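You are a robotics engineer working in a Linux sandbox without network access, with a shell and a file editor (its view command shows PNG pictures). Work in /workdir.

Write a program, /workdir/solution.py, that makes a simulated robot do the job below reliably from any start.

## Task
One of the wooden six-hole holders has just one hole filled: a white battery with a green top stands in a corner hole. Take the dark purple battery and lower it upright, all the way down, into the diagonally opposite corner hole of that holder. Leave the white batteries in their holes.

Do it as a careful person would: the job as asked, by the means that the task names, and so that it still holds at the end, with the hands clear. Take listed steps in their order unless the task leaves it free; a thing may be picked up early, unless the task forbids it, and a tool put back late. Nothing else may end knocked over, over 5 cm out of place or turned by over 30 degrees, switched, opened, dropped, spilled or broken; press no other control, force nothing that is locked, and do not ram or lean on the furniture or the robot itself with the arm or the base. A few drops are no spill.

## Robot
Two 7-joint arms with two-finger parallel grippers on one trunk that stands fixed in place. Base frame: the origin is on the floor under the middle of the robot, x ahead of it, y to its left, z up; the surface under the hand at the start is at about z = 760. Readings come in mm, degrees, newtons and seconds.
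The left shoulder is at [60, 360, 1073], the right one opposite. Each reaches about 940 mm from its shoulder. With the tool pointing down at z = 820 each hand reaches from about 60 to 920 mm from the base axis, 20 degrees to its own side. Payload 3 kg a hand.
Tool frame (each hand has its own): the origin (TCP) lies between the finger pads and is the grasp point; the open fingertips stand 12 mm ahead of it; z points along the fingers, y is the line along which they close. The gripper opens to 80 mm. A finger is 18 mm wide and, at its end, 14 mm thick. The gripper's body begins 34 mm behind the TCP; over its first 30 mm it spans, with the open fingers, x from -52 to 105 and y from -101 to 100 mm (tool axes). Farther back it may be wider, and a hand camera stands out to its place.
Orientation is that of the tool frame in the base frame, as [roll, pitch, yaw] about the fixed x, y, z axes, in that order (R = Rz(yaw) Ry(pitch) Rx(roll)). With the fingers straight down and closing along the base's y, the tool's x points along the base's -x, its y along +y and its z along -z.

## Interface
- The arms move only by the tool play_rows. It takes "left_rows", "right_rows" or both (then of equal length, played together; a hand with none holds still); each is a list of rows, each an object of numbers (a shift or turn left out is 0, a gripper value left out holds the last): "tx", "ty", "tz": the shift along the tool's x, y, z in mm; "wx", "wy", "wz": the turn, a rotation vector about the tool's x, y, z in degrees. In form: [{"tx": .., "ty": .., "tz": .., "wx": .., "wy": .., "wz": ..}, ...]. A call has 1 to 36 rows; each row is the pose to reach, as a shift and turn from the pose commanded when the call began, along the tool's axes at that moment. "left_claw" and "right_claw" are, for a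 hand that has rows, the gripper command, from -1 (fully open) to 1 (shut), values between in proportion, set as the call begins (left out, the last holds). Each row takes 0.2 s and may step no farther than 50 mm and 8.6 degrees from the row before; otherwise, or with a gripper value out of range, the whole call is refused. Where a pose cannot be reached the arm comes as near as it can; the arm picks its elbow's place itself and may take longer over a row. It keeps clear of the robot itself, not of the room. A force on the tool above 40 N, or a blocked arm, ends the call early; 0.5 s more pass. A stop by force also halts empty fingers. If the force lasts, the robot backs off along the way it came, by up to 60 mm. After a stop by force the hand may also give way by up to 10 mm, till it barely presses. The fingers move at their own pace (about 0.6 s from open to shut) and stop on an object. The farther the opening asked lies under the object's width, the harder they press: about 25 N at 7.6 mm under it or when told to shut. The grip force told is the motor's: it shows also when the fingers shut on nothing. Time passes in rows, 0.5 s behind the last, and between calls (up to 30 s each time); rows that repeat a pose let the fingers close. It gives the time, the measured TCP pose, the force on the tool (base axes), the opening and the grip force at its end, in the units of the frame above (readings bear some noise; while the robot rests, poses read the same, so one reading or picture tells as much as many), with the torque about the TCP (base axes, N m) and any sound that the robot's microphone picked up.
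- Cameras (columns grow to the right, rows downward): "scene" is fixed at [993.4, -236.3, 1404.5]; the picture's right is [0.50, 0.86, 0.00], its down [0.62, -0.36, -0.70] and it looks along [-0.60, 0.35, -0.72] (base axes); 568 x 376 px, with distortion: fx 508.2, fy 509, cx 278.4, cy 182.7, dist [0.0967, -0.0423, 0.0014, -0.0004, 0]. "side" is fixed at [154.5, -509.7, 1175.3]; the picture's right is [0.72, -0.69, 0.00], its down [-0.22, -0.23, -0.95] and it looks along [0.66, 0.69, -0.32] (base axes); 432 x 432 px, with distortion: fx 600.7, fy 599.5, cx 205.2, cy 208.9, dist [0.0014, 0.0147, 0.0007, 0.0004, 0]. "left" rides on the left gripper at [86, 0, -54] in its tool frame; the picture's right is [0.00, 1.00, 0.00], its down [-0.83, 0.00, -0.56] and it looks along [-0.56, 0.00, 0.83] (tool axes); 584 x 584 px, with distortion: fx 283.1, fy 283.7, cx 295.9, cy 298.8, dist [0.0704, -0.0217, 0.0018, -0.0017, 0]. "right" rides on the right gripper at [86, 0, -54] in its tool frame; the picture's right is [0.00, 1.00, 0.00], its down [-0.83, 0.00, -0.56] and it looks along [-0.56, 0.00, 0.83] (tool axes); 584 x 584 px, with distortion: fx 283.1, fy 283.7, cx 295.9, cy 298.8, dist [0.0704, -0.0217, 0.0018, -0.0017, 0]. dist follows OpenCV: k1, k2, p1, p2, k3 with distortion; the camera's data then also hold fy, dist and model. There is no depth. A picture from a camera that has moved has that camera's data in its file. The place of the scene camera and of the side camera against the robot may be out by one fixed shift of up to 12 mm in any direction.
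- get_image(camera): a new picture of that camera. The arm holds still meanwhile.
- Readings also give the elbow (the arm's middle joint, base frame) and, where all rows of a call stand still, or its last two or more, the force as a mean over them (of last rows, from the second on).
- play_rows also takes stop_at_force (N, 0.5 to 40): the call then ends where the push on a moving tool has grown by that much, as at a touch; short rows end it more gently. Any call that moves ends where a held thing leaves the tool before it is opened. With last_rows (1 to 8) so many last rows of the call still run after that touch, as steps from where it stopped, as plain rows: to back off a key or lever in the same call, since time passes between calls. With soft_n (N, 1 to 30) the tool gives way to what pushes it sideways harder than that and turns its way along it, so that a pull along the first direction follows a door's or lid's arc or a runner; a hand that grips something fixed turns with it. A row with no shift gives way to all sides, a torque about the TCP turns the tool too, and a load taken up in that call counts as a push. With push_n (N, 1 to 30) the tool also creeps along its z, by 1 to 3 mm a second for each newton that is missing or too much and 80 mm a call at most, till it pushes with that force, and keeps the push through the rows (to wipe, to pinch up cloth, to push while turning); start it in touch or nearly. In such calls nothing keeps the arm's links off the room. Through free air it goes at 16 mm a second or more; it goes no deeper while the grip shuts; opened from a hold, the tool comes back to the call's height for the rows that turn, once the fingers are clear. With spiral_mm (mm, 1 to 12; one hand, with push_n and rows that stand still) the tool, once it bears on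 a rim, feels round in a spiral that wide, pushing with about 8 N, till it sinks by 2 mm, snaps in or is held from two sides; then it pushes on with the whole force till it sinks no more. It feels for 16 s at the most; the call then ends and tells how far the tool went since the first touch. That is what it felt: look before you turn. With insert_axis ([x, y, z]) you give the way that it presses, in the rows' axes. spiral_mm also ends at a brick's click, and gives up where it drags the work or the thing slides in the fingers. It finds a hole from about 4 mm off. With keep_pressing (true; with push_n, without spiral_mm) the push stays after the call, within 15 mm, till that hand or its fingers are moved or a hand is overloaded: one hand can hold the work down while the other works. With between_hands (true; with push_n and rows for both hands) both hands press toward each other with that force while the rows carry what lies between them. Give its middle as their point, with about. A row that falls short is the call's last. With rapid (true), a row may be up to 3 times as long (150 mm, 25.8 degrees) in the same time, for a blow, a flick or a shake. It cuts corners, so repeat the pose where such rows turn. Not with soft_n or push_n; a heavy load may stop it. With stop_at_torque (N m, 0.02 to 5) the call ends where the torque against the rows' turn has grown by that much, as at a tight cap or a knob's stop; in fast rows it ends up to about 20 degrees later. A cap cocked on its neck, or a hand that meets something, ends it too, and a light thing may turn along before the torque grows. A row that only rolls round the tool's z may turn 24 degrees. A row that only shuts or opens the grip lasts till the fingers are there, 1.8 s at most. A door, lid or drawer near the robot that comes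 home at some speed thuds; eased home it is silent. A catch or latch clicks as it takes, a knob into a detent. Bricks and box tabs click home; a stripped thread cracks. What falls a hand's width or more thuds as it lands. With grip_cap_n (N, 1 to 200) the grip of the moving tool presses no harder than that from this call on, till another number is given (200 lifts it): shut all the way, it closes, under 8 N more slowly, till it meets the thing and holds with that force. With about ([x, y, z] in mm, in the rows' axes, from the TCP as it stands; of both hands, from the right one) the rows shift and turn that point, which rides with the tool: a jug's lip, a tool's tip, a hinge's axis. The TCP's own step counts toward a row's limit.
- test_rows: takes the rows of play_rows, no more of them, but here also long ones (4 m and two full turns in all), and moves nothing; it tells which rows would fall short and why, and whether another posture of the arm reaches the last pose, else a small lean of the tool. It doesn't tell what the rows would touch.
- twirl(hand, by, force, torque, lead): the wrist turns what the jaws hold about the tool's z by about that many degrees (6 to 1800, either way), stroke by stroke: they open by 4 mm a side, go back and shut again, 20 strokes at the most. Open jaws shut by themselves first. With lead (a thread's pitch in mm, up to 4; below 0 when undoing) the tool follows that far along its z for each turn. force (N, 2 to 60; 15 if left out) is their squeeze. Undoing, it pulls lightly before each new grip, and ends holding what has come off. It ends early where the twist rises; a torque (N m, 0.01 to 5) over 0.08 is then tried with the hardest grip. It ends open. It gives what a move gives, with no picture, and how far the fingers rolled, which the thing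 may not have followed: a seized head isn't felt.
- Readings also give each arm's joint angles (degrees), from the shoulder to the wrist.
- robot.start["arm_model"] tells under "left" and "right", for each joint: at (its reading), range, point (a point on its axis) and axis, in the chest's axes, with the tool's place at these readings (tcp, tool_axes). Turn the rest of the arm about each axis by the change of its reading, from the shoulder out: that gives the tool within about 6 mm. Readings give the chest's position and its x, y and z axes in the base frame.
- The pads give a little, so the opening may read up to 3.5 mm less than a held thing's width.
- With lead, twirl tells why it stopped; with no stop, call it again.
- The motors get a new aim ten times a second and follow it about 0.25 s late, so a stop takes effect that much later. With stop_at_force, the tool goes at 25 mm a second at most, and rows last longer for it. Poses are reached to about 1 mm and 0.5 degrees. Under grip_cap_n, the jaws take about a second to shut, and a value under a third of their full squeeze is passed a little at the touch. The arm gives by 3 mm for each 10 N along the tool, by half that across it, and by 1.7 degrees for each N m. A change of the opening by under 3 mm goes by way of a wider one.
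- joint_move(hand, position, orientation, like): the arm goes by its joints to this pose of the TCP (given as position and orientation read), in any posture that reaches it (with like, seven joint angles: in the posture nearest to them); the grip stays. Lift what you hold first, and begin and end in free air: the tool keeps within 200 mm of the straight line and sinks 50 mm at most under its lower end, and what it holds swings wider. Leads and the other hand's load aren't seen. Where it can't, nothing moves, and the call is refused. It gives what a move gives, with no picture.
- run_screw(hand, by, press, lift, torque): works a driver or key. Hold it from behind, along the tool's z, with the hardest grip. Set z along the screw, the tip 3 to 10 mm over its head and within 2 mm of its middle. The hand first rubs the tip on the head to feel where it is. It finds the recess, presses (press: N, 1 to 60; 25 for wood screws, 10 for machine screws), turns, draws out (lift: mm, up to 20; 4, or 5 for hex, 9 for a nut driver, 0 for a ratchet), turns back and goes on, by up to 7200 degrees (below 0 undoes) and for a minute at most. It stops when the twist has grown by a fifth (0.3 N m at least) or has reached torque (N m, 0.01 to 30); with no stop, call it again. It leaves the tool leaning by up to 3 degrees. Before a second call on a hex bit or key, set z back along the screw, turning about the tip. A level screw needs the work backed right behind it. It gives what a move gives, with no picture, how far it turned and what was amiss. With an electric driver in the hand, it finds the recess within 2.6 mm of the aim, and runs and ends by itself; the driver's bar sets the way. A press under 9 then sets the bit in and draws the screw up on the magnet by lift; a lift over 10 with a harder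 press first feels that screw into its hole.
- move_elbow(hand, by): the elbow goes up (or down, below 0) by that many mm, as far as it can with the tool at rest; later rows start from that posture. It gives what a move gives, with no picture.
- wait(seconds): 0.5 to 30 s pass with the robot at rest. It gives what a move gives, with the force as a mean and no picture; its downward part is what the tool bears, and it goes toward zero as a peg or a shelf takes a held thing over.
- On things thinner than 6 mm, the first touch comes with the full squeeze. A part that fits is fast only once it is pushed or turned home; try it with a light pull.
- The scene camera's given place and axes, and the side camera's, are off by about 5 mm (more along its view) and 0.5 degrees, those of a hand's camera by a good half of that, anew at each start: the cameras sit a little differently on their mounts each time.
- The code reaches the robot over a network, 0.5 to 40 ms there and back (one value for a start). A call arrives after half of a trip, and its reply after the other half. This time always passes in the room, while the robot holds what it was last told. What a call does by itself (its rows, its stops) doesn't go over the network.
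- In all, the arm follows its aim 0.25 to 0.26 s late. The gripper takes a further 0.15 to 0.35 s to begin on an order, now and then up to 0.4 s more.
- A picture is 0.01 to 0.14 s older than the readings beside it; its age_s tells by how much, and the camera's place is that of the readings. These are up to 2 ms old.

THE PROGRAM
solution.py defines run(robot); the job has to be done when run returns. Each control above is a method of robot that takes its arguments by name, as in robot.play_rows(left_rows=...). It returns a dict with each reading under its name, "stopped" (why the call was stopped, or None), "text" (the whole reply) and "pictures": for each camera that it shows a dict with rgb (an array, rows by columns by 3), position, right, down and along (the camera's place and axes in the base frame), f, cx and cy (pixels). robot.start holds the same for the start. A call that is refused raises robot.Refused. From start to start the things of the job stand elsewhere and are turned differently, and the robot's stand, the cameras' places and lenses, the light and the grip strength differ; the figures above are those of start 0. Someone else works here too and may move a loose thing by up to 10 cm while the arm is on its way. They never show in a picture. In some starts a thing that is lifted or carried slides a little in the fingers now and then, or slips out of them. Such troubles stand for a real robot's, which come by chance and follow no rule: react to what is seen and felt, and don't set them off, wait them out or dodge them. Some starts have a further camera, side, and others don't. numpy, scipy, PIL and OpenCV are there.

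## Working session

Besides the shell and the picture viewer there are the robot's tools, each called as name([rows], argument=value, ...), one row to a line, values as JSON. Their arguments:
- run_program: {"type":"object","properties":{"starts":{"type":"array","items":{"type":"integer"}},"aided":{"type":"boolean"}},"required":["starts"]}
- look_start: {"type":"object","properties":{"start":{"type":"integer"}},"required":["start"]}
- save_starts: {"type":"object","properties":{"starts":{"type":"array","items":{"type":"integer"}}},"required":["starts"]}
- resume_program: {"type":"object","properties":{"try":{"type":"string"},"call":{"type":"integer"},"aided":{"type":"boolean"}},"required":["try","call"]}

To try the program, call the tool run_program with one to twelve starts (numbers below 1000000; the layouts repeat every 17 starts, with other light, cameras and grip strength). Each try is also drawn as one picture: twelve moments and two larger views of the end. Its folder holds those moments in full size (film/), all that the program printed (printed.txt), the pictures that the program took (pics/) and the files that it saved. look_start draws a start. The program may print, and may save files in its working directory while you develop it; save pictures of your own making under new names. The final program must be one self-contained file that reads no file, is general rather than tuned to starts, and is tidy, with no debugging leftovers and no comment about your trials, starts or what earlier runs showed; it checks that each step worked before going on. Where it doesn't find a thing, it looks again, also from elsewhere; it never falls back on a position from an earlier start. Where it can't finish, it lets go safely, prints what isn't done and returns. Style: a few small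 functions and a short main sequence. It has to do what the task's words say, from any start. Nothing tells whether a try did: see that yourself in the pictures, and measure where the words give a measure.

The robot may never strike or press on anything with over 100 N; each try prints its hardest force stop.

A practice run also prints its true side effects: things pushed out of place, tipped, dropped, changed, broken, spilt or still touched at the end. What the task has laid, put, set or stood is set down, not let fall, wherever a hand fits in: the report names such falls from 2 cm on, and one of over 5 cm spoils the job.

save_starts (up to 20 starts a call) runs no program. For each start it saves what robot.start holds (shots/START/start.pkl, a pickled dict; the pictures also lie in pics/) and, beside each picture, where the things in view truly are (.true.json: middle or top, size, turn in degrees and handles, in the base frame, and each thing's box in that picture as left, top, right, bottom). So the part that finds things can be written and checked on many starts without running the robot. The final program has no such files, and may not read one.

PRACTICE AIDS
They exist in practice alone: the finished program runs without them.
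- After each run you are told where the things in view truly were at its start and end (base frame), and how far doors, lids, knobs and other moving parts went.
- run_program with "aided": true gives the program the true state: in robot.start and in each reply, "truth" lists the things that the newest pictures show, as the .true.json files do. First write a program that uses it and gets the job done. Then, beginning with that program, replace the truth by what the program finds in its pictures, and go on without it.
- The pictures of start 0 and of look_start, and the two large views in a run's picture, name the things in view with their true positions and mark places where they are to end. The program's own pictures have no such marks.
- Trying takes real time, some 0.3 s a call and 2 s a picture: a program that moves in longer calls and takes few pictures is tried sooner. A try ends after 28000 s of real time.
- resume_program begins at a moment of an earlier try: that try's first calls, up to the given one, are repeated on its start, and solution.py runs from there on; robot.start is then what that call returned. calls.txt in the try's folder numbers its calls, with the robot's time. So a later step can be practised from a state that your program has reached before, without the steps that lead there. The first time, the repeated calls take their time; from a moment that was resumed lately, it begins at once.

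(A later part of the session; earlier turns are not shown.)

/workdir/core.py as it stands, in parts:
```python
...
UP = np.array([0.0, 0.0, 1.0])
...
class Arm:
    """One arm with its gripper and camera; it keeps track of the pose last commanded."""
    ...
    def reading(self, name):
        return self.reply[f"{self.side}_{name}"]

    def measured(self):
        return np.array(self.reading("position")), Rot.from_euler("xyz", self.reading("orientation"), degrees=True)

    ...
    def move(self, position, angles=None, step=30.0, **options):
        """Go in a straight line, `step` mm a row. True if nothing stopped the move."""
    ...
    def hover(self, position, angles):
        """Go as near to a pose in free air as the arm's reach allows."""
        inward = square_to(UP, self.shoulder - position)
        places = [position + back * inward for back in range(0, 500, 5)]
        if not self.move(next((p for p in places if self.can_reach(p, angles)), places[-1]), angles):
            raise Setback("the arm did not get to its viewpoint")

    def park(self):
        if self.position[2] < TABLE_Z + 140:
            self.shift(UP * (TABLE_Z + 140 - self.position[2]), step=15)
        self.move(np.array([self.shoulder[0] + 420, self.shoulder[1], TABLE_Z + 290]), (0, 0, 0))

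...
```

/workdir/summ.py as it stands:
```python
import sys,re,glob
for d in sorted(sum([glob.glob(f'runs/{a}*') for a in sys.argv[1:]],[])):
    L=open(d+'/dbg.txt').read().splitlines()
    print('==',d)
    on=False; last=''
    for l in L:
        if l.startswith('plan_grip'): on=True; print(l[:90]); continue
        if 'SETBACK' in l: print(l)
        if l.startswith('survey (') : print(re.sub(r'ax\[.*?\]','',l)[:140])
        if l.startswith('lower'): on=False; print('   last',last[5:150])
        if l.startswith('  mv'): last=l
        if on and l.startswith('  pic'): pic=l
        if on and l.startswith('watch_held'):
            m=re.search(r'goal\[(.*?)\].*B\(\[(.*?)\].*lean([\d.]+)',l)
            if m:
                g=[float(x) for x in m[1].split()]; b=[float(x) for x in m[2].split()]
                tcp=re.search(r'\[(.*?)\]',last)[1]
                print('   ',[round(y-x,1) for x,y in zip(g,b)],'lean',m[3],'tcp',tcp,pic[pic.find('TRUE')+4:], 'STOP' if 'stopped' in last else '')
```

run_program(starts=[0,9,3,11,15,13,10,2], aided=true)

```text
start 0: the program ran to its end; ended at 127 s after 71 calls; force stops 0; side effects: none; picture: runs/012_start0/film.png
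truly, at the start (base frame, mm): alkaline battery middle [696.0, -13.0, 816.0], turned -90.0 degrees; wooden battery holder front right hole top [680.0, -25.0, 763.0], turned -90.0 degrees; torch head middle [490.0, -300.0, 821.0], turned -90.0 degrees; pocket torch middle [490.0, -300.0, 785.0], turned -90.0 degrees; first label right end middle [567.0, 153.0, 760.0], turned to -0.0 degrees (shut -150.0, open 150.0); paper label middle [567.0, 176.0, 760.0], turned -90.0 degrees; first label left end middle [567.0, 198.0, 760.0], turned to -0.0 degrees (shut -150.0, open 150.0); second label left end middle [524.0, 82.0, 760.0], turned to -0.0 degrees (shut -150.0, open 150.0); fourth label right end middle [527.0, -201.0, 760.0], turned to -0.0 degrees (shut -150.0, open 150.0); tester button middle [511.0, 295.0, 781.0], slid to -0.0 (shut 0.0, open 2.0); paper label middle [527.0, -178.0, 760.0], turned -90.0 degrees; paper label middle [524.0, 60.0, 760.0], turned -90.0 degrees; motor rig first spring contact middle [654.0, -392.0, 775.0], slid to -0.0 (shut 0.0, open 4.0); fourth label left end middle [527.0, -156.0, 760.0], turned to -0.0 degrees (shut -150.0, open 150.0); rechargeable battery middle [490.0, -380.0, 788.0], turned 10.0 degrees; second label right end middle [524.0, 37.0, 760.0], turned to -0.0 degrees (shut -150.0, open 150.0)
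truly, at the end (base frame, mm): alkaline battery middle [679.0, -25.0, 788.0], turned -90.0 degrees; wooden battery holder front right hole top [680.0, -25.0, 763.0], turned -90.0 degrees; torch head middle [490.0, -300.0, 821.0], turned -90.0 degrees; rechargeable battery middle [490.0, -380.0, 788.0], turned 10.0 degrees; tester first spring contact middle [501.0, 335.0, 787.0], slid to -0.0 (shut 0.0, open 4.0); rechargeable battery middle [490.0, -410.0, 788.0], turned 80.0 degrees; torch button middle [478.0, -300.0, 786.0], slid to -0.0 (shut 0.0, open 2.0); rechargeable battery middle [490.0, -440.0, 788.0], turned 150.0 degrees; pocket torch middle [490.0, -300.0, 785.0], turned -90.0 degrees; tester button middle [511.0, 295.0, 781.0], slid to -0.0 (shut 0.0, open 2.0); rechargeables rack middle [505.0, -410.0, 775.0], turned -90.0 degrees; zinc carbon battery middle [495.0, 408.0, 770.0], turned 90.0 degrees; battery tester middle [515.0, 315.0, 777.0], turned -90.0 degrees; small wooden box middle [495.0, 430.0, 776.0], turned -90.0 degrees; recycling tub lid middle [510.0, 560.0, 841.0], turned -90.0 degrees; zinc carbon battery middle [495.0, 430.0, 770.0], turned -90.0 degrees
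truly, parts that move: first label right end turns from -150 (shut) to 150 (open) degrees: -0 at the start, -0 to -0 on the way, -0 at the end; first label left end turns from -150 (shut) to 150 (open) degrees: -0 at the start, -0 to -0 on the way, -0 at the end; second label left end turns from -150 (shut) to 150 (open) degrees: -0 at the start, -0 to -0 on the way, -0 at the end; fourth label right end turns from -150 (shut) to 150 (open) degrees: -0 at the start, -0 to -0 on the way, -0 at the end; tester button slides from 0 (shut) to 2 (open) mm: -0 at the start, -0 to -0 on the way, -0 at the end; motor rig first spring contact slides from 0 (shut) to 4 (open) mm: -0 at the start, -0 to -0 on the way, -0 at the end; fourth label left end turns from -150 (shut) to 150 (open) degrees: -0 at the start, -0 to -0 on the way, -0 at the end; second label right end turns from -150 (shut) to 150 (open) degrees: -0 at the start, -0 to -0 on the way, -0 at the end
Setback: the battery is no longer where it was.
Done: the purple battery is seated in the corner opposite the green-topped one.

start 9: the program ran to its end; ended at 128 s after 72 calls; force stops 0; side effects: none; picture: runs/012_start9/film.png
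truly, at the start (base frame, mm): alkaline battery middle [728.0, 166.0, 816.0], turned -90.0 degrees; wooden battery holder front right hole top [712.0, 154.0, 763.0], turned -90.0 degrees; tester first spring contact middle [501.0, 335.0, 787.0], slid to -0.0 (shut 0.0, open 4.0); tester button middle [511.0, 295.0, 781.0], slid to -0.0 (shut 0.0, open 2.0); battery tester middle [515.0, 315.0, 777.0], turned -90.0 degrees; charger start button middle [594.0, 405.0, 787.0], slid to -0.0 (shut 0.0, open 2.0); charger fourth spring contact middle [628.0, 405.0, 793.0], slid to -0.0 (shut 0.0, open 4.0); charger third spring contact middle [628.0, 435.0, 793.0], slid to -0.0 (shut 0.0, open 4.0); third label left end middle [524.0, -38.0, 760.0], turned to -0.0 degrees (shut -150.0, open 150.0); zinc carbon battery middle [495.0, 408.0, 770.0], turned 90.0 degrees; paper label middle [524.0, -60.0, 760.0], turned -90.0 degrees; third label right end middle [524.0, -83.0, 760.0], turned to -0.0 degrees (shut -150.0, open 150.0); long wooden template middle [546.0, 0.0, 761.0], turned -90.0 degrees; small wooden box middle [495.0, 430.0, 776.0], turned -90.0 degrees; zinc carbon battery middle [495.0, 430.0, 770.0], turned -90.0 degrees; second label right end middle [524.0, 38.0, 760.0], turned to -0.0 degrees (shut -150.0, open 150.0)
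truly, at the end (base frame, mm): alkaline battery middle [711.0, 153.0, 788.0], turned -90.0 degrees; wooden battery holder front right hole top [712.0, 154.0, 763.0], turned -90.0 degrees; torch head middle [490.0, -300.0, 821.0], turned -90.0 degrees; tester first spring contact middle [501.0, 335.0, 787.0], slid to -0.0 (shut 0.0, open 4.0); rechargeable battery middle [490.0, -380.0, 788.0], turned 10.0 degrees; rechargeable battery middle [490.0, -410.0, 788.0], turned 80.0 degrees; torch button middle [478.0, -300.0, 786.0], slid to -0.0 (shut 0.0, open 2.0); rechargeable battery middle [490.0, -440.0, 788.0], turned 150.0 degrees; tester button middle [511.0, 295.0, 781.0], slid to -0.0 (shut 0.0, open 2.0); pocket torch middle [490.0, -300.0, 785.0], turned -90.0 degrees; battery tester middle [515.0, 315.0, 777.0], turned -90.0 degrees; rechargeables rack middle [505.0, -410.0, 775.0], turned -90.0 degrees; small wooden box middle [495.0, 430.0, 776.0], turned -90.0 degrees; recycling tub lid middle [510.0, 560.0, 841.0], turned -90.0 degrees; zinc carbon battery middle [495.0, 430.0, 770.0], turned -90.0 degrees; charger start button middle [594.0, 405.0, 787.0], slid to -0.0 (shut 0.0, open 2.0)
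truly, parts that move: tester first spring contact slides from 0 (shut) to 4 (open) mm: -0 at the start, -0 to -0 on the way, -0 at the end; tester button slides from 0 (shut) to 2 (open) mm: -0 at the start, -0 to -0 on the way, -0 at the end; charger start button slides from 0 (shut) to 2 (open) mm: -0 at the start, -0 to -0 on the way, -0 at the end; charger fourth spring contact slides from 0 (shut) to 4 (open) mm: -0 at the start, -0 to -0 on the way, -0 at the end; charger third spring contact slides from 0 (shut) to 4 (open) mm: -0 at the start, -0 to -0 on the way, -0 at the end; third label left end turns from -150 (shut) to 150 (open) degrees: -0 at the start, -0 to -0 on the way, -0 at the end; third label right end turns from -150 (shut) to 150 (open) degrees: -0 at the start, -0 to -0 on the way, -0 at the end; second label right end turns from -150 (shut) to 150 (open) degrees: -0 at the start, -0 to -0 on the way, -0 at the end
Setback: the battery is no longer where it was.
Done: the purple battery is seated in the corner opposite the green-topped one.

start 3: the program ran to its end; ended at 128 s after 76 calls; force stops 0; side effects: none; picture: runs/012_start3/film.png
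truly, at the start (base frame, mm): alkaline battery middle [728.0, -58.0, 816.0], turned -90.0 degrees; wooden battery holder front right hole top [712.0, -70.0, 763.0], turned -90.0 degrees; torch head middle [490.0, -300.0, 821.0], turned -90.0 degrees; first label right end middle [567.0, 154.0, 760.0], turned to -0.0 degrees (shut -150.0, open 150.0); paper label middle [567.0, 176.0, 760.0], turned -90.0 degrees; first label left end middle [567.0, 198.0, 760.0], turned to -0.0 degrees (shut -150.0, open 150.0); torch button middle [478.0, -300.0, 786.0], slid to -0.0 (shut 0.0, open 2.0); pocket torch middle [490.0, -300.0, 785.0], turned -90.0 degrees; rechargeable battery middle [490.0, -380.0, 788.0], turned 10.0 degrees; second label left end middle [524.0, 82.0, 760.0], turned to -0.0 degrees (shut -150.0, open 150.0); paper label middle [524.0, 60.0, 760.0], turned -90.0 degrees; rechargeable battery middle [490.0, -410.0, 788.0], turned 80.0 degrees; tester button middle [511.0, 295.0, 781.0], slid to -0.0 (shut 0.0, open 2.0); second label right end middle [524.0, 38.0, 760.0], turned to -0.0 degrees (shut -150.0, open 150.0); rechargeables rack middle [505.0, -410.0, 775.0], turned -90.0 degrees; motor rig first spring contact middle [654.0, -392.0, 775.0], slid to -0.0 (shut 0.0, open 4.0)
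truly, at the end (base frame, mm): alkaline battery middle [712.0, -67.0, 788.0], turned -93.0 degrees; wooden battery holder front right hole top [712.0, -67.0, 763.0], turned -90.0 degrees; torch head middle [490.0, -300.0, 821.0], turned -90.0 degrees; rechargeable battery middle [490.0, -380.0, 788.0], turned 10.0 degrees; tester first spring contact middle [501.0, 335.0, 787.0], slid to -0.0 (shut 0.0, open 4.0); rechargeable battery middle [490.0, -410.0, 788.0], turned 80.0 degrees; torch button middle [478.0, -300.0, 786.0], slid to -0.0 (shut 0.0, open 2.0); rechargeable battery middle [490.0, -440.0, 788.0], turned 150.0 degrees; pocket torch middle [490.0, -300.0, 785.0], turned -90.0 degrees; tester button middle [511.0, 295.0, 781.0], slid to -0.0 (shut 0.0, open 2.0); rechargeables rack middle [505.0, -410.0, 775.0], turned -90.0 degrees; battery tester middle [515.0, 315.0, 777.0], turned -90.0 degrees; small wooden box middle [495.0, 430.0, 776.0], turned -90.0 degrees; zinc carbon battery middle [495.0, 430.0, 770.0], turned -90.0 degrees; recycling tub lid middle [510.0, 560.0, 841.0], turned -90.0 degrees; charger start button middle [594.0, 405.0, 787.0], slid to -0.0 (shut 0.0, open 2.0)
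truly, parts that move: first label right end turns from -150 (shut) to 150 (open) degrees: -0 at the start, -0 to -0 on the way, -0 at the end; first label left end turns from -150 (shut) to 150 (open) degrees: -0 at the start, -0 to -0 on the way, -0 at the end; torch button slides from 0 (shut) to 2 (open) mm: -0 at the start, -0 to -0 on the way, -0 at the end; second label left end turns from -150 (shut) to 150 (open) degrees: -0 at the start, -0 to -0 on the way, -0 at the end; tester button slides from 0 (shut) to 2 (open) mm: -0 at the start, -0 to -0 on the way, -0 at the end; second label right end turns from -150 (shut) to 150 (open) degrees: -0 at the start, -0 to -0 on the way, -0 at the end; motor rig first spring contact slides from 0 (shut) to 4 (open) mm: -0 at the start, -0 to -0 on the way, -0 at the end; tester first spring contact slides from 0 (shut) to 4 (open) mm: -0 at the start, -0 to -0 on the way, -0 at the end
Setback: the battery is no longer where it was.
Done: the purple battery is seated in the corner opposite the green-topped one.

start 11: the program ran to its end; ended at 98 s after 81 calls; force stops 0; side effects: none; picture: runs/012_start11/film.png
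truly, at the start (base frame, mm): alkaline battery middle [728.0, 122.0, 816.0], turned -90.0 degrees; wooden battery holder front right hole top [712.0, 110.0, 763.0], turned -90.0 degrees; tester first spring contact middle [501.0, 335.0, 787.0], slid to -0.0 (shut 0.0, open 4.0); tester button middle [511.0, 295.0, 781.0], slid to -0.0 (shut 0.0, open 2.0); battery tester middle [515.0, 315.0, 777.0], turned -90.0 degrees; charger start button middle [594.0, 405.0, 787.0], slid to -0.0 (shut 0.0, open 2.0); zinc carbon battery middle [495.0, 408.0, 770.0], turned 90.0 degrees; small wooden box middle [495.0, 430.0, 776.0], turned -90.0 degrees; zinc carbon battery middle [495.0, 430.0, 770.0], turned -90.0 degrees; charger fourth spring contact middle [628.0, 405.0, 793.0], slid to -0.0 (shut 0.0, open 4.0); zinc carbon battery middle [495.0, 452.0, 770.0], turned -90.0 degrees; charger third spring contact middle [628.0, 435.0, 793.0], slid to -0.0 (shut 0.0, open 4.0); charger second spring contact middle [628.0, 465.0, 793.0], slid to -0.0 (shut 0.0, open 4.0); recycling tub lid middle [510.0, 560.0, 841.0], turned -90.0 degrees; battery charger middle [630.0, 450.0, 780.0], turned -90.0 degrees; charger first spring contact middle [628.0, 495.0, 793.0], slid to -0.0 (shut 0.0, open 4.0)
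truly, at the end (base frame, mm): alkaline battery middle [713.0, 110.0, 788.0], turned -83.0 degrees; wooden battery holder front right hole top [713.0, 110.0, 763.0], turned -90.0 degrees; torch head middle [490.0, -300.0, 821.0], turned -90.0 degrees; rechargeable battery middle [490.0, -380.0, 788.0], turned 10.0 degrees; tester first spring contact middle [501.0, 335.0, 787.0], slid to -0.0 (shut 0.0, open 4.0); rechargeable battery middle [490.0, -410.0, 788.0], turned 80.0 degrees; torch button middle [478.0, -300.0, 786.0], slid to -0.0 (shut 0.0, open 2.0); rechargeable battery middle [490.0, -440.0, 788.0], turned 150.0 degrees; pocket torch middle [490.0, -300.0, 785.0], turned -90.0 degrees; tester button middle [511.0, 295.0, 781.0], slid to -0.0 (shut 0.0, open 2.0); rechargeables rack middle [505.0, -410.0, 775.0], turned -90.0 degrees; battery tester middle [515.0, 315.0, 777.0], turned -90.0 degrees; small wooden box middle [495.0, 430.0, 776.0], turned -90.0 degrees; zinc carbon battery middle [495.0, 430.0, 770.0], turned -90.0 degrees; recycling tub lid middle [510.0, 560.0, 841.0], turned -90.0 degrees; zinc carbon battery middle [495.0, 452.0, 770.0], turned -90.0 degrees
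truly, parts that move: tester first spring contact slides from 0 (shut) to 4 (open) mm: -0 at the start, -0 to -0 on the way, -0 at the end; tester button slides from 0 (shut) to 2 (open) mm: -0 at the start, -0 to -0 on the way, -0 at the end; charger start button slides from 0 (shut) to 2 (open) mm: -0 at the start, -0 to -0 on the way, -0 at the end; charger fourth spring contact slides from 0 (shut) to 4 (open) mm: -0 at the start, -0 to -0 on the way, -0 at the end; charger third spring contact slides from 0 (shut) to 4 (open) mm: -0 at the start, -0 to -0 on the way, -0 at the end; charger second spring contact slides from 0 (shut) to 4 (open) mm: -0 at the start, -0 to -0 on the way, -0 at the end; charger first spring contact slides from 0 (shut) to 4 (open) mm: -0 at the start, -0 to -0 on the way, -0 at the end; first label left end turns from -150 (shut) to 150 (open) degrees: -0 at the start, -0 to -0 on the way, -0 at the end
Done: the purple battery is seated in the corner opposite the green-topped one.

start 15: the program ran to its end; ended at 76 s after 52 calls; force stops 0; side effects: none; picture: runs/012_start15/film.png
truly, at the start (base frame, mm): alkaline battery middle [728.0, 90.0, 816.0], turned -90.0 degrees; wooden battery holder front right hole top [712.0, 78.0, 763.0], turned -90.0 degrees; torch head middle [490.0, -300.0, 821.0], turned -90.0 degrees; tester button middle [511.0, 295.0, 781.0], slid to -0.0 (shut 0.0, open 2.0); paper label middle [527.0, -178.0, 760.0], turned -90.0 degrees; fourth label right end middle [527.0, -201.0, 760.0], turned to -0.0 degrees (shut -150.0, open 150.0); fourth label left end middle [527.0, -156.0, 760.0], turned to -0.0 degrees (shut -150.0, open 150.0); tester first spring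 contact middle [501.0, 335.0, 787.0], slid to -0.0 (shut 0.0, open 4.0); battery tester middle [515.0, 315.0, 777.0], turned -90.0 degrees; square wooden frame middle [724.0, -173.0, 761.0], turned -90.0 degrees; first label left end middle [567.0, 198.0, 760.0], turned to -0.0 degrees (shut -150.0, open 150.0); third label right end middle [524.0, -83.0, 760.0], turned to -0.0 degrees (shut -150.0, open 150.0); paper label middle [567.0, 176.0, 760.0], turned -90.0 degrees; pocket torch middle [490.0, -300.0, 785.0], turned -90.0 degrees; torch button middle [478.0, -300.0, 786.0], slid to -0.0 (shut 0.0, open 2.0); paper label middle [524.0, -60.0, 760.0], turned -90.0 degrees
truly, at the end (base frame, mm): alkaline battery middle [712.0, 77.0, 788.0], turned -89.0 degrees; wooden battery holder front right hole top [712.0, 76.0, 763.0], turned -90.0 degrees; torch head middle [490.0, -300.0, 821.0], turned -90.0 degrees; rechargeable battery middle [490.0, -380.0, 788.0], turned 10.0 degrees; tester first spring contact middle [501.0, 335.0, 787.0], slid to -0.0 (shut 0.0, open 4.0); rechargeable battery middle [490.0, -410.0, 788.0], turned 80.0 degrees; torch button middle [478.0, -300.0, 786.0], slid to -0.0 (shut 0.0, open 2.0); rechargeable battery middle [490.0, -440.0, 788.0], turned 150.0 degrees; tester button middle [511.0, 295.0, 781.0], slid to -0.0 (shut 0.0, open 2.0); pocket torch middle [490.0, -300.0, 785.0], turned -90.0 degrees; rechargeables rack middle [505.0, -410.0, 775.0], turned -90.0 degrees; zinc carbon battery middle [495.0, 408.0, 770.0], turned 90.0 degrees; battery tester middle [515.0, 315.0, 777.0], turned -90.0 degrees; small wooden box middle [495.0, 430.0, 776.0], turned -90.0 degrees; recycling tub lid middle [510.0, 560.0, 841.0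], turned -90.0 degrees; zinc carbon battery middle [495.0, 430.0, 770.0], turned -90.0 degrees
truly, parts that move: tester button slides from 0 (shut) to 2 (open) mm: -0 at the start, -0 to -0 on the way, -0 at the end; fourth label right end turns from -150 (shut) to 150 (open) degrees: -0 at the start, -0 to -0 on the way, -0 at the end; fourth label left end turns from -150 (shut) to 150 (open) degrees: -0 at the start, -0 to -0 on the way, -0 at the end; tester first spring contact slides from 0 (shut) to 4 (open) mm: -0 at the start, -0 to -0 on the way, -0 at the end; first label left end turns from -150 (shut) to 150 (open) degrees: -0 at the start, -0 to -0 on the way, -0 at the end; third label right end turns from -150 (shut) to 150 (open) degrees: -0 at the start, -0 to -0 on the way, -0 at the end; torch button slides from 0 (shut) to 2 (open) mm: -0 at the start, -0 to -0 on the way, -0 at the end; first label right end turns from -150 (shut) to 150 (open) degrees: -0 at the start, -0 to -0 on the way, -0 at the end
Done: the purple battery is seated in the corner opposite the green-topped one.

start 13: the program ran to its end; ended at 106 s after 63 calls; force stops 0; side effects: none; picture: runs/012_start13/film.png
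truly, at the start (base frame, mm): alkaline battery middle [778.0, 62.0, 816.0], turned -90.0 degrees; wooden battery holder front right hole top [762.0, 50.0, 763.0], turned -90.0 degrees; tester button middle [561.0, 295.0, 781.0], slid to -0.0 (shut 0.0, open 2.0); tester first spring contact middle [551.0, 335.0, 787.0], slid to -0.0 (shut 0.0, open 4.0); battery tester middle [565.0, 315.0, 777.0], turned -90.0 degrees; first label left end middle [617.0, 198.0, 760.0], turned to -0.0 degrees (shut -150.0, open 150.0); paper label middle [617.0, 176.0, 760.0], turned -90.0 degrees; first label right end middle [617.0, 154.0, 760.0], turned to -0.0 degrees (shut -150.0, open 150.0); second label left end middle [574.0, 82.0, 760.0], turned to -0.0 degrees (shut -150.0, open 150.0); paper label middle [574.0, 60.0, 760.0], turned -90.0 degrees; torch head middle [540.0, -300.0, 821.0], turned -90.0 degrees; second label right end middle [574.0, 38.0, 760.0], turned to -0.0 degrees (shut -150.0, open 150.0); zinc carbon battery middle [545.0, 408.0, 770.0], turned 90.0 degrees; fourth label left end middle [577.0, -156.0, 760.0], turned to -0.0 degrees (shut -150.0, open 150.0); paper label middle [577.0, -178.0, 760.0], turned -90.0 degrees; fourth label right end middle [577.0, -201.0, 760.0], turned to -0.0 degrees (shut -150.0, open 150.0)
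truly, at the end (base frame, mm): alkaline battery middle [753.0, 45.0, 788.0], turned -90.0 degrees; wooden battery holder front right hole top [753.0, 46.0, 763.0], turned -93.0 degrees; torch head middle [540.0, -300.0, 821.0], turned -90.0 degrees; rechargeable battery middle [540.0, -380.0, 788.0], turned 10.0 degrees; tester first spring contact middle [551.0, 335.0, 787.0], slid to -0.0 (shut 0.0, open 4.0); rechargeable battery middle [540.0, -410.0, 788.0], turned 80.0 degrees; torch button middle [528.0, -300.0, 786.0], slid to -0.0 (shut 0.0, open 2.0); rechargeable battery middle [540.0, -440.0, 788.0], turned 150.0 degrees; pocket torch middle [540.0, -300.0, 785.0], turned -90.0 degrees; tester button middle [561.0, 295.0, 781.0], slid to -0.0 (shut 0.0, open 2.0); rechargeables rack middle [555.0, -410.0, 775.0], turned -90.0 degrees; small wooden box middle [545.0, 430.0, 776.0], turned -90.0 degrees; battery tester middle [565.0, 315.0, 777.0], turned -90.0 degrees; recycling tub lid middle [560.0, 560.0, 841.0], turned -90.0 degrees; charger start button middle [644.0, 405.0, 787.0], slid to -0.0 (shut 0.0, open 2.0); battery recycling tub middle [560.0, 560.0, 801.0], turned -90.0 degrees
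truly, parts that move: tester button slides from 0 (shut) to 2 (open) mm: -0 at the start, -0 to -0 on the way, -0 at the end; tester first spring contact slides from 0 (shut) to 4 (open) mm: -0 at the start, -0 to -0 on the way, -0 at the end; first label left end turns from -150 (shut) to 150 (open) degrees: -0 at the start, -0 to -0 on the way, -0 at the end; first label right end turns from -150 (shut) to 150 (open) degrees: -0 at the start, -0 to -0 on the way, -0 at the end; second label left end turns from -150 (shut) to 150 (open) degrees: -0 at the start, -0 to -0 on the way, -0 at the end; second label right end turns from -150 (shut) to 150 (open) degrees: -0 at the start, -0 to -0 on the way, -0 at the end; fourth label left end turns from -150 (shut) to 150 (open) degrees: -0 at the start, -0 to -0 on the way, -0 at the end; fourth label right end turns from -150 (shut) to 150 (open) degrees: -0 at the start, -0 to -0 on the way, -0 at the end
Setback: the battery has slid down to the fingertips.
Done: the purple battery is seated in the corner opposite the green-topped one.

start 10: the program ran to its end; ended at 110 s after 71 calls; force stops 0; side effects: none; picture: runs/012_start10/film.png
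truly, at the start (base frame, mm): alkaline battery middle [849.0, -63.0, 816.0], turned -90.0 degrees; wooden battery holder front right hole top [833.0, -75.0, 763.0], turned -90.0 degrees; charger fourth spring contact middle [628.0, 355.0, 793.0], slid to -0.0 (shut 0.0, open 4.0); charger start button middle [594.0, 355.0, 787.0], slid to -0.0 (shut 0.0, open 2.0); torch head middle [490.0, -350.0, 821.0], turned -90.0 degrees; charger third spring contact middle [628.0, 385.0, 793.0], slid to -0.0 (shut 0.0, open 4.0); charger second spring contact middle [628.0, 415.0, 793.0], slid to -0.0 (shut 0.0, open 4.0); tester first spring contact middle [501.0, 285.0, 787.0], slid to -0.0 (shut 0.0, open 4.0); battery charger middle [630.0, 400.0, 780.0], turned -90.0 degrees; tester button middle [511.0, 245.0, 781.0], slid to -0.0 (shut 0.0, open 2.0); battery tester middle [515.0, 265.0, 777.0], turned -90.0 degrees; fourth label right end middle [527.0, -251.0, 760.0], turned to -0.0 degrees (shut -150.0, open 150.0); paper label middle [527.0, -228.0, 760.0], turned -90.0 degrees; charger first spring contact middle [628.0, 445.0, 793.0], slid to -0.0 (shut 0.0, open 4.0); fourth label left end middle [527.0, -206.0, 760.0], turned to -0.0 degrees (shut -150.0, open 150.0); torch button middle [478.0, -350.0, 786.0], slid to -0.0 (shut 0.0, open 2.0)
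truly, at the end (base frame, mm): alkaline battery middle [833.0, -75.0, 788.0], turned -90.0 degrees; wooden battery holder front right hole top [833.0, -75.0, 763.0], turned -90.0 degrees; torch head middle [490.0, -350.0, 821.0], turned -90.0 degrees; recycling tub lid middle [510.0, 510.0, 841.0], turned -90.0 degrees; torch button middle [478.0, -350.0, 786.0], slid to -0.0 (shut 0.0, open 2.0); tester first spring contact middle [501.0, 285.0, 787.0], slid to -0.0 (shut 0.0, open 4.0); pocket torch middle [490.0, -350.0, 785.0], turned -90.0 degrees; rechargeable battery middle [490.0, -430.0, 788.0], turned 10.0 degrees; small wooden box middle [495.0, 380.0, 776.0], turned -90.0 degrees; zinc carbon battery middle [495.0, 358.0, 770.0], turned 90.0 degrees; zinc carbon battery middle [495.0, 380.0, 770.0], turned -90.0 degrees; zinc carbon battery middle [495.0, 402.0, 770.0], turned -90.0 degrees; rechargeable battery middle [490.0, -460.0, 788.0], turned 80.0 degrees; charger start button middle [594.0, 355.0, 787.0], slid to -0.0 (shut 0.0, open 2.0); tester button middle [511.0, 245.0, 781.0], slid to -0.0 (shut 0.0, open 2.0); rechargeable battery middle [490.0, -490.0, 788.0], turned 150.0 degrees
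truly, parts that move: charger fourth spring contact slides from 0 (shut) to 4 (open) mm: -0 at the start, -0 to -0 on the way, -0 at the end; charger start button slides from 0 (shut) to 2 (open) mm: -0 at the start, -0 to -0 on the way, -0 at the end; charger third spring contact slides from 0 (shut) to 4 (open) mm: -0 at the start, -0 to -0 on the way, -0 at the end; charger second spring contact slides from 0 (shut) to 4 (open) mm: -0 at the start, -0 to -0 on the way, -0 at the end; tester first spring contact slides from 0 (shut) to 4 (open) mm: -0 at the start, -0 to -0 on the way, -0 at the end; tester button slides from 0 (shut) to 2 (open) mm: -0 at the start, -0 to -0 on the way, -0 at the end; fourth label right end turns from -150 (shut) to 150 (open) degrees: -0 at the start, -0 to -0 on the way, -0 at the end; charger first spring contact slides from 0 (shut) to 4 (open) mm: -0 at the start, -0 to -0 on the way, -0 at the end
Setback: the battery has slid down to the fingertips.
Done: the purple battery is seated in the corner opposite the green-topped one.

start 2: the program ran to its end; ended at 129 s after 70 calls; force stops 0; side effects: none; picture: runs/012_start2/film.png
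truly, at the start (base frame, mm): alkaline battery middle [713.0, 94.0, 816.0], turned -92.0 degrees; wooden battery holder front right hole top [712.0, 80.0, 763.0], turned -90.0 degrees; torch head middle [490.0, -300.0, 821.0], turned -90.0 degrees; fourth label left end middle [527.0, -156.0, 760.0], turned to -0.0 degrees (shut -150.0, open 150.0); paper label middle [527.0, -178.0, 760.0], turned -90.0 degrees; fourth label right end middle [527.0, -201.0, 760.0], turned to -0.0 degrees (shut -150.0, open 150.0); third label right end middle [524.0, -83.0, 760.0], turned to -0.0 degrees (shut -150.0, open 150.0); paper label middle [524.0, -60.0, 760.0], turned -90.0 degrees; torch button middle [478.0, -300.0, 786.0], slid to -0.0 (shut 0.0, open 2.0); pocket torch middle [490.0, -300.0, 785.0], turned -90.0 degrees; third label left end middle [524.0, -38.0, 760.0], turned to -0.0 degrees (shut -150.0, open 150.0); tester first spring contact middle [501.0, 335.0, 787.0], slid to -0.0 (shut 0.0, open 4.0); tester button middle [511.0, 295.0, 781.0], slid to -0.0 (shut 0.0, open 2.0); long wooden template middle [546.0, 0.0, 761.0], turned -90.0 degrees; battery tester middle [515.0, 315.0, 777.0], turned -90.0 degrees; square wooden frame middle [724.0, -173.0, 761.0], turned -90.0 degrees
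truly, at the end (base frame, mm): alkaline battery middle [711.0, 80.0, 788.0], turned -92.0 degrees; wooden battery holder front right hole top [711.0, 80.0, 763.0], turned -91.0 degrees; torch head middle [490.0, -300.0, 821.0], turned -90.0 degrees; rechargeable battery middle [490.0, -380.0, 788.0], turned 10.0 degrees; tester first spring contact middle [501.0, 335.0, 787.0], slid to -0.0 (shut 0.0, open 4.0); rechargeable battery middle [490.0, -410.0, 788.0], turned 80.0 degrees; torch button middle [478.0, -300.0, 786.0], slid to -0.0 (shut 0.0, open 2.0); rechargeable battery middle [490.0, -440.0, 788.0], turned 150.0 degrees; pocket torch middle [490.0, -300.0, 785.0], turned -90.0 degrees; tester button middle [511.0, 295.0, 781.0], slid to -0.0 (shut 0.0, open 2.0); rechargeables rack middle [505.0, -410.0, 775.0], turned -90.0 degrees; battery tester middle [515.0, 315.0, 777.0], turned -90.0 degrees; small wooden box middle [495.0, 430.0, 776.0], turned -90.0 degrees; recycling tub lid middle [510.0, 560.0, 841.0], turned -90.0 degrees; zinc carbon battery middle [495.0, 430.0, 770.0], turned -90.0 degrees; charger start button middle [594.0, 405.0, 787.0], slid to -0.0 (shut 0.0, open 2.0)
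truly, parts that move: fourth label left end turns from -150 (shut) to 150 (open) degrees: -0 at the start, -0 to -0 on the way, -0 at the end; fourth label right end turns from -150 (shut) to 150 (open) degrees: -0 at the start, -0 to -0 on the way, -0 at the end; third label right end turns from -150 (shut) to 150 (open) degrees: -0 at the start, -0 to -0 on the way, -0 at the end; torch button slides from 0 (shut) to 2 (open) mm: -0 at the start, -0 to -0 on the way, -0 at the end; third label left end turns from -150 (shut) to 150 (open) degrees: -0 at the start, -0 to -0 on the way, -0 at the end; tester first spring contact slides from 0 (shut) to 4 (open) mm: -0 at the start, -0 to -0 on the way, -0 at the end; tester button slides from 0 (shut) to 2 (open) mm: -0 at the start, -0 to -0 on the way, -0 at the end; motor rig first spring contact slides from 0 (shut) to 4 (open) mm: -0 at the start, -0 to -0 on the way, -0 at the end
Setback: the battery is no longer where it was.
Done: the purple battery is seated in the corner opposite the green-topped one.
```

```bash
cd /workdir && python summ.py 012_start11 012_start15 | cut -c1-130; awk '/SCENARIO DONE/{f=1} f' runs/012_start13/dbg.txt | grep -v best_b | head -22 | cut -c1-150
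```

```text
== runs/012_start11
survey (H(goal[711.29 110.18 790.11] yaw89.8) (-0.14 0.72) B([727.41 122.73 790.38]  lean0.6))
plan_grip ([727.3  122.27 832.38] (-19.57 0 180.00))
    [-5.5, 3.3, 7.0] lean 8.9 tcp 712.2, 111.1, 840.1  [710.0, 112.0, 822.0] 9 [712.0, 110.0, 763.0] 
    [-5.7, 3.3, 6.7] lean 0.3 tcp 705.5, 113.5, 840.5  [706.0, 113.0, 822.0] 1 [712.0, 110.0, 763.0] 
    [1.0, -0.2, 6.6] lean 0.2 tcp 712.3, 110.0, 840.3  [713.0, 110.0, 821.0] 1 [712.0, 110.0, 763.0] 
    [-0.7, 0.5, 5.1] lean 0.3 tcp 710.6, 110.5, 839.1  [711.0, 111.0, 820.0] 1 [712.0, 110.0, 763.0] 
    [-0.2, -1.1, 7.1] lean 0.4 tcp 711.2, 109.3, 841.1  [712.0, 109.0, 822.0] 1 [712.0, 110.0, 763.0] 
    [-0.7, 0.7, 5.6] lean 0.6 tcp 710.7, 111.0, 839.9  [711.0, 111.0, 821.0] 1 [712.0, 110.0, 763.0] 
    [0.0, 0.0, 5.4] lean 0.6 tcp 711.6, 110.2, 839.8  [712.0, 110.0, 821.0] 1 [712.0, 110.0, 763.0] 
    [1.4, -1.0, -0.1] lean 1.5 tcp 712.4, 109.1, 834.4  [713.0, 109.0, 816.0] 1 [712.0, 110.0, 763.0] STOP
    [0.5, 0.4, 5.7] lean 1.2 tcp 712.1, 110.5, 840.5  [713.0, 110.0, 822.0] 0 [712.0, 110.0, 763.0] 
    [-0.7, -0.2, 6.8] lean 1.0 tcp 710.9, 109.9, 841.5  [711.0, 110.0, 823.0] 0 [712.0, 110.0, 763.0] 
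    [0.5, 0.2, 6.5] lean 1.1 tcp 712.1, 110.5, 840.9  [713.0, 110.0, 822.0] 0 [712.0, 110.0, 763.0] 
    [-0.1, -0.7, 5.3] lean 1.1 tcp 711.5, 109.5, 839.9  [712.0, 109.0, 821.0] 0 [712.0, 110.0, 763.0] 
    [0.3, 0.2, 5.0] lean 1.3 tcp 712.1, 110.5, 840.0  [713.0, 110.0, 821.0] 0 [712.0, 110.0, 763.0] 
    [1.0, -0.0, -1.0] lean 2.4 tcp 712.0, 110.7, 833.9  [713.0, 110.0, 815.0] 0 [712.0, 110.0, 763.0] STOP
    [0.2, 0.6, 5.2] lean 1.4 tcp 712.1, 110.9, 840.6  [713.0, 110.0, 822.0] 0 [712.0, 110.0, 763.0] 
    [-0.2, -0.3, 6.2] lean 1.3 tcp 711.6, 109.9, 841.3  [712.0, 110.0, 823.0] 0 [712.0, 110.0, 763.0] 
    [0.9, -0.8, -0.9] lean 2.0 tcp 712.1, 109.4, 833.8  [713.0, 109.0, 815.0] 0 [712.0, 110.0, 763.0] STOP
    [0.6, 0.2, 5.8] lean 1.4 tcp 712.7, 110.1, 841.1  [713.0, 110.0, 822.0] 0 [712.0, 110.0, 763.0] 
    [0.5, 0.3, 5.4] lean 1.4 tcp 712.6, 110.2, 840.9  [713.0, 110.0, 822.0] 0 [712.0, 110.0, 763.0] 
    [-0.8, -0.1, 6.5] lean 1.4 tcp 711.2, 109.8, 841.7  [712.0, 110.0, 823.0] 0 [712.0, 110.0, 763.0] 
    [-0.2, -0.5, 5.9] lean 1.6 tcp 711.7, 109.5, 841.5  [713.0, 109.0, 823.0] 0 [712.0, 110.0, 763.0] 
    [0.4, 0.4, 6.1] lean 1.6 tcp 712.7, 110.5, 841.5  [713.0, 110.0, 823.0] 0 [712.0, 110.0, 763.0] 
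   last l 74.2 [712.3, 110.2, 809.7] [180.0, -9.0, -19.9] F [-0.2, -0.1, -0.5] w 13.1 42.7 4 stopped in row 29 (left hand): the fo
survey (H(goal[711.91 110.33 790.41] yaw90.2) (-0.15 0.72) B([712.2  110.21 763.6 ]  lean0.1))
== runs/012_start15
survey (H(goal[712.03  77.39 789.77] yaw90.1) (-0.13 0.57) B([728.18  89.92 790.1 ]  lean0.3))
plan_grip ([728.01  89.79 832.09] (-22.01 0 180.00))
    [1.9, -0.9, -0.4] lean 3.8 tcp 711.0, 77.7, 840.3  [713.0, 77.0, 815.0] 2 [712.0, 78.0, 763.0] 
    [1.5, -0.6, 5.2] lean 3.6 tcp 710.8, 77.4, 845.8  [712.0, 77.0, 821.0] 2 [712.0, 78.0, 763.0] 
    [1.3, -0.5, 4.5] lean 1.7 tcp 713.4, 76.1, 844.9  [713.0, 77.0, 820.0] 2 [712.0, 78.0, 763.0] 
    [0.2, 0.4, 6.4] lean 1.6 tcp 712.6, 77.0, 847.4  [713.0, 77.0, 822.0] 2 [712.0, 78.0, 763.0] 
    [1.1, 0.1, -0.9] lean 2.3 tcp 712.2, 77.5, 840.1  [712.0, 78.0, 815.0] 2 [712.0, 78.0, 763.0] STOP
    [0.5, 0.5, 5.5] lean 1.6 tcp 712.7, 76.9, 846.3  [713.0, 78.0, 822.0] 2 [712.0, 78.0, 763.0] 
    [-0.6, 0.6, 6.1] lean 1.5 tcp 711.9, 77.1, 847.3  [712.0, 78.0, 822.0] 2 [712.0, 78.0, 763.0] 
    [0.2, -0.3, 5.8] lean 1.6 tcp 712.7, 76.2, 846.9  [713.0, 77.0, 822.0] 2 [712.0, 78.0, 763.0] 
   last l 51.9 [712.7, 76.0, 812.9] [-179.9, 3.4, -22.0] F [-0.5, 0.1, 0.4] w 13.1 34.6 4 stopped in row 30 (left hand): the force
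survey (H(goal[712.08  75.88 790.54] yaw90.5) (-0.14 0.57) B([712.38  76.36 763.52]  lean0.0))
SCENARIO DONE
  mv l 33.2 [764.0, 51.7, 844.2] [179.9, 0.0, -22.3] F [0.3, -0.5, -0.4] w 13.3 20.3 5 
  pic 6 left TRUE [763.0, 52.0, 816.0] 1 [754.0, 46.0, 763.0]
watch_held (H(goal[754.67  46.19 790.01] yaw87.0) B([764.37  53.06 789.61] ax[-0.03 -0.01  1.  ] lean1.5))
lower SETBACK the battery has slid down to the fingertips
  pic 7 left TRUE [763.0, 52.0, 816.0] 1 [754.0, 46.0, 763.0]
  mv l 35.4 [763.7, 51.9, 847.5] [179.9, 0.0, -22.3] F [-0.3, 0.0, -1.0] w 13.3 21.1  
  mv l 36.7 [769.7, 58.8, 848.1] [180.0, 0.0, -22.3] F [0.3, -0.2, -0.4] w 13.3 21.0 5 
  mv l 38.5 [769.5, 59.2, 843.9] [180.0, 0.0, -22.3] F [-0.7, -0.1, 0.6] w 13.3 20.9 4 stopped in row 6 (left hand): the force on the tool changed by 
  mv l 40.6 [769.5, 59.2, 843.9] [180.0, 0.0, -22.3] F [-0.3, -0.5, 0.3] w 28.4 0.1  
  mv l 42.4 [769.9, 57.7, 889.8] [180.0, 0.0, -22.3] F [0.2, -0.2, -0.1] w 28.4 0.0  
  mv l 44.7 [769.9, 57.7, 889.8] [180.0, 0.0, -22.6] F [0.3, 0.3, -0.2] w 79.6 0.0  
  mv r 45.6 [481.1, -359.5, 1049.3] [-180.0, 0.0, 180.0] F [0.1, -1.6, -0.2] w 80.1 0.1  
  mv l 46.7 [798.9, 71.2, 890.2] [-179.9, -9.9, -21.2] F [-0.9, 0.2, 0.0] w 79.6 0.1  
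  pic 8 left TRUE [769.0, 60.0, 816.0] 0 [753.0, 46.0, 763.0]
  mv l 49.9 [757.9, 118.5, 890.0] [157.9, -12.1, 40.4] F [0.8, -0.1, 0.1] w 79.6 0.0  
  pic 9 left TRUE [769.0, 60.0, 816.0] 0 [753.0, 46.0, 763.0]
  mv l 52.6 [723.1, 133.0, 890.5] [157.7, 12.2, 95.6] F [0.0, -0.6, 0.5] w 79.6 0.1  
  pic 10 left TRUE [769.0, 60.0, 816.0] 0 [753.0, 46.0, 763.0]
  mv l 56.2 [733.0, 90.7, 890.4] [-179.9, 0.2, 158.0] F [0.0, -0.5, -0.5] w 79.6 0.1  
  pic 11 left TRUE [769.0, 60.0, 816.0] 0 [753.0, 46.0, 763.0]
calibrate (H(goal[753.87  46.56 790.03] yaw87.0) [-1.66 -1.66  0.15  0.15 -0.04  0.09] 0.13)
```

```bash
cd /workdir && cat > exp.py <<'EOF'

def run(robot):
    import pickle
    arm=Arm(robot,'left'); Arm(robot,'right').park(); rec=[]
    base=np.array([712,110,900.]); ang=(-20,0,180)
    arm.hover(base,ang)
    def go(tag,p,**k):
        arm.move(p,**k); rec.append((tag,p.copy(),arm.measured()[0],arm.measured()[1].as_rotvec(),arm.reading('joint angles')))
    for k in range(14): go('down1',base-UP*k,step=1.25)
    for k in range(13,-1,-1): go('up1',base-UP*k,step=1.25)
    for k in range(5):
        go('top',base.copy(),step=4,stop_at_force=5); go('bot',base-UP*6,step=1.25,stop_at_force=4)
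    for k in range(12): go('x',base+[0.3*k,0,0],step=4,stop_at_force=5)
    for k in range(4): go('same',base+[3.3,0,0],step=4)
    pickle.dump(rec,open('rec.pkl','wb'))
EOF
cat core.py exp.py > solution.py
```

```text
(no output)
```

run_program(starts=[11], aided=true)

```text
start 11: the program ran to its end; ended at 64 s after 56 calls; force stops 0; side effects: none; picture: runs/013_start11/film.png
truly, at the start (base frame, mm): alkaline battery middle [728.0, 122.0, 816.0], turned -90.0 degrees; wooden battery holder front right hole top [712.0, 110.0, 763.0], turned -90.0 degrees; tester first spring contact middle [501.0, 335.0, 787.0], slid to -0.0 (shut 0.0, open 4.0); tester button middle [511.0, 295.0, 781.0], slid to -0.0 (shut 0.0, open 2.0); battery tester middle [515.0, 315.0, 777.0], turned -90.0 degrees; charger start button middle [594.0, 405.0, 787.0], slid to -0.0 (shut 0.0, open 2.0); zinc carbon battery middle [495.0, 408.0, 770.0], turned 90.0 degrees; small wooden box middle [495.0, 430.0, 776.0], turned -90.0 degrees; zinc carbon battery middle [495.0, 430.0, 770.0], turned -90.0 degrees; charger fourth spring contact middle [628.0, 405.0, 793.0], slid to -0.0 (shut 0.0, open 4.0); zinc carbon battery middle [495.0, 452.0, 770.0], turned -90.0 degrees; charger third spring contact middle [628.0, 435.0, 793.0], slid to -0.0 (shut 0.0, open 4.0); charger second spring contact middle [628.0, 465.0, 793.0], slid to -0.0 (shut 0.0, open 4.0); recycling tub lid middle [510.0, 560.0, 841.0], turned -90.0 degrees; battery charger middle [630.0, 450.0, 780.0], turned -90.0 degrees; charger first spring contact middle [628.0, 495.0, 793.0], slid to -0.0 (shut 0.0, open 4.0)
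truly, at the end (base frame, mm): alkaline battery middle [728.0, 122.0, 816.0], turned -90.0 degrees; wooden battery holder front right hole top [712.0, 110.0, 763.0], turned -90.0 degrees; rechargeable battery middle [742.0, 170.0, 788.0], turned -90.0 degrees; wooden battery holder middle [727.0, 140.0, 775.0], turned -90.0 degrees; first label right end middle [567.0, 154.0, 760.0], turned to -0.0 degrees (shut -150.0, open 150.0); paper label middle [567.0, 176.0, 760.0], turned -90.0 degrees; first label left end middle [567.0, 198.0, 760.0], turned to -0.0 degrees (shut -150.0, open 150.0); torch head middle [490.0, -300.0, 821.0], turned -90.0 degrees; second label left end middle [524.0, 82.0, 760.0], turned to -0.0 degrees (shut -150.0, open 150.0); paper label middle [524.0, 60.0, 760.0], turned -90.0 degrees; second label right end middle [524.0, 38.0, 760.0], turned to -0.0 degrees (shut -150.0, open 150.0); long wooden template middle [546.0, 0.0, 761.0], turned -90.0 degrees; rechargeable battery middle [490.0, -380.0, 788.0], turned 10.0 degrees; rechargeable battery middle [490.0, -410.0, 788.0], turned 80.0 degrees; torch button middle [478.0, -300.0, 786.0], slid to -0.0 (shut 0.0, open 2.0); rechargeable battery middle [490.0, -440.0, 788.0], turned 150.0 degrees
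truly, parts that move: tester first spring contact slides from 0 (shut) to 4 (open) mm: -0 at the start, -0 to -0 on the way, -0 at the end; tester button slides from 0 (shut) to 2 (open) mm: -0 at the start, -0 to -0 on the way, -0 at the end; charger start button slides from 0 (shut) to 2 (open) mm: -0 at the start, -0 to -0 on the way, -0 at the end; charger fourth spring contact slides from 0 (shut) to 4 (open) mm: -0 at the start, -0 to -0 on the way, -0 at the end; charger third spring contact slides from 0 (shut) to 4 (open) mm: -0 at the start, -0 to -0 on the way, -0 at the end; charger second spring contact slides from 0 (shut) to 4 (open) mm: -0 at the start, -0 to -0 on the way, -0 at the end; charger first spring contact slides from 0 (shut) to 4 (open) mm: -0 at the start, -0 to -0 on the way, -0 at the end; first label right end turns from -150 (shut) to 150 (open) degrees: -0 at the start, -0 to -0 on the way, -0 at the end
```

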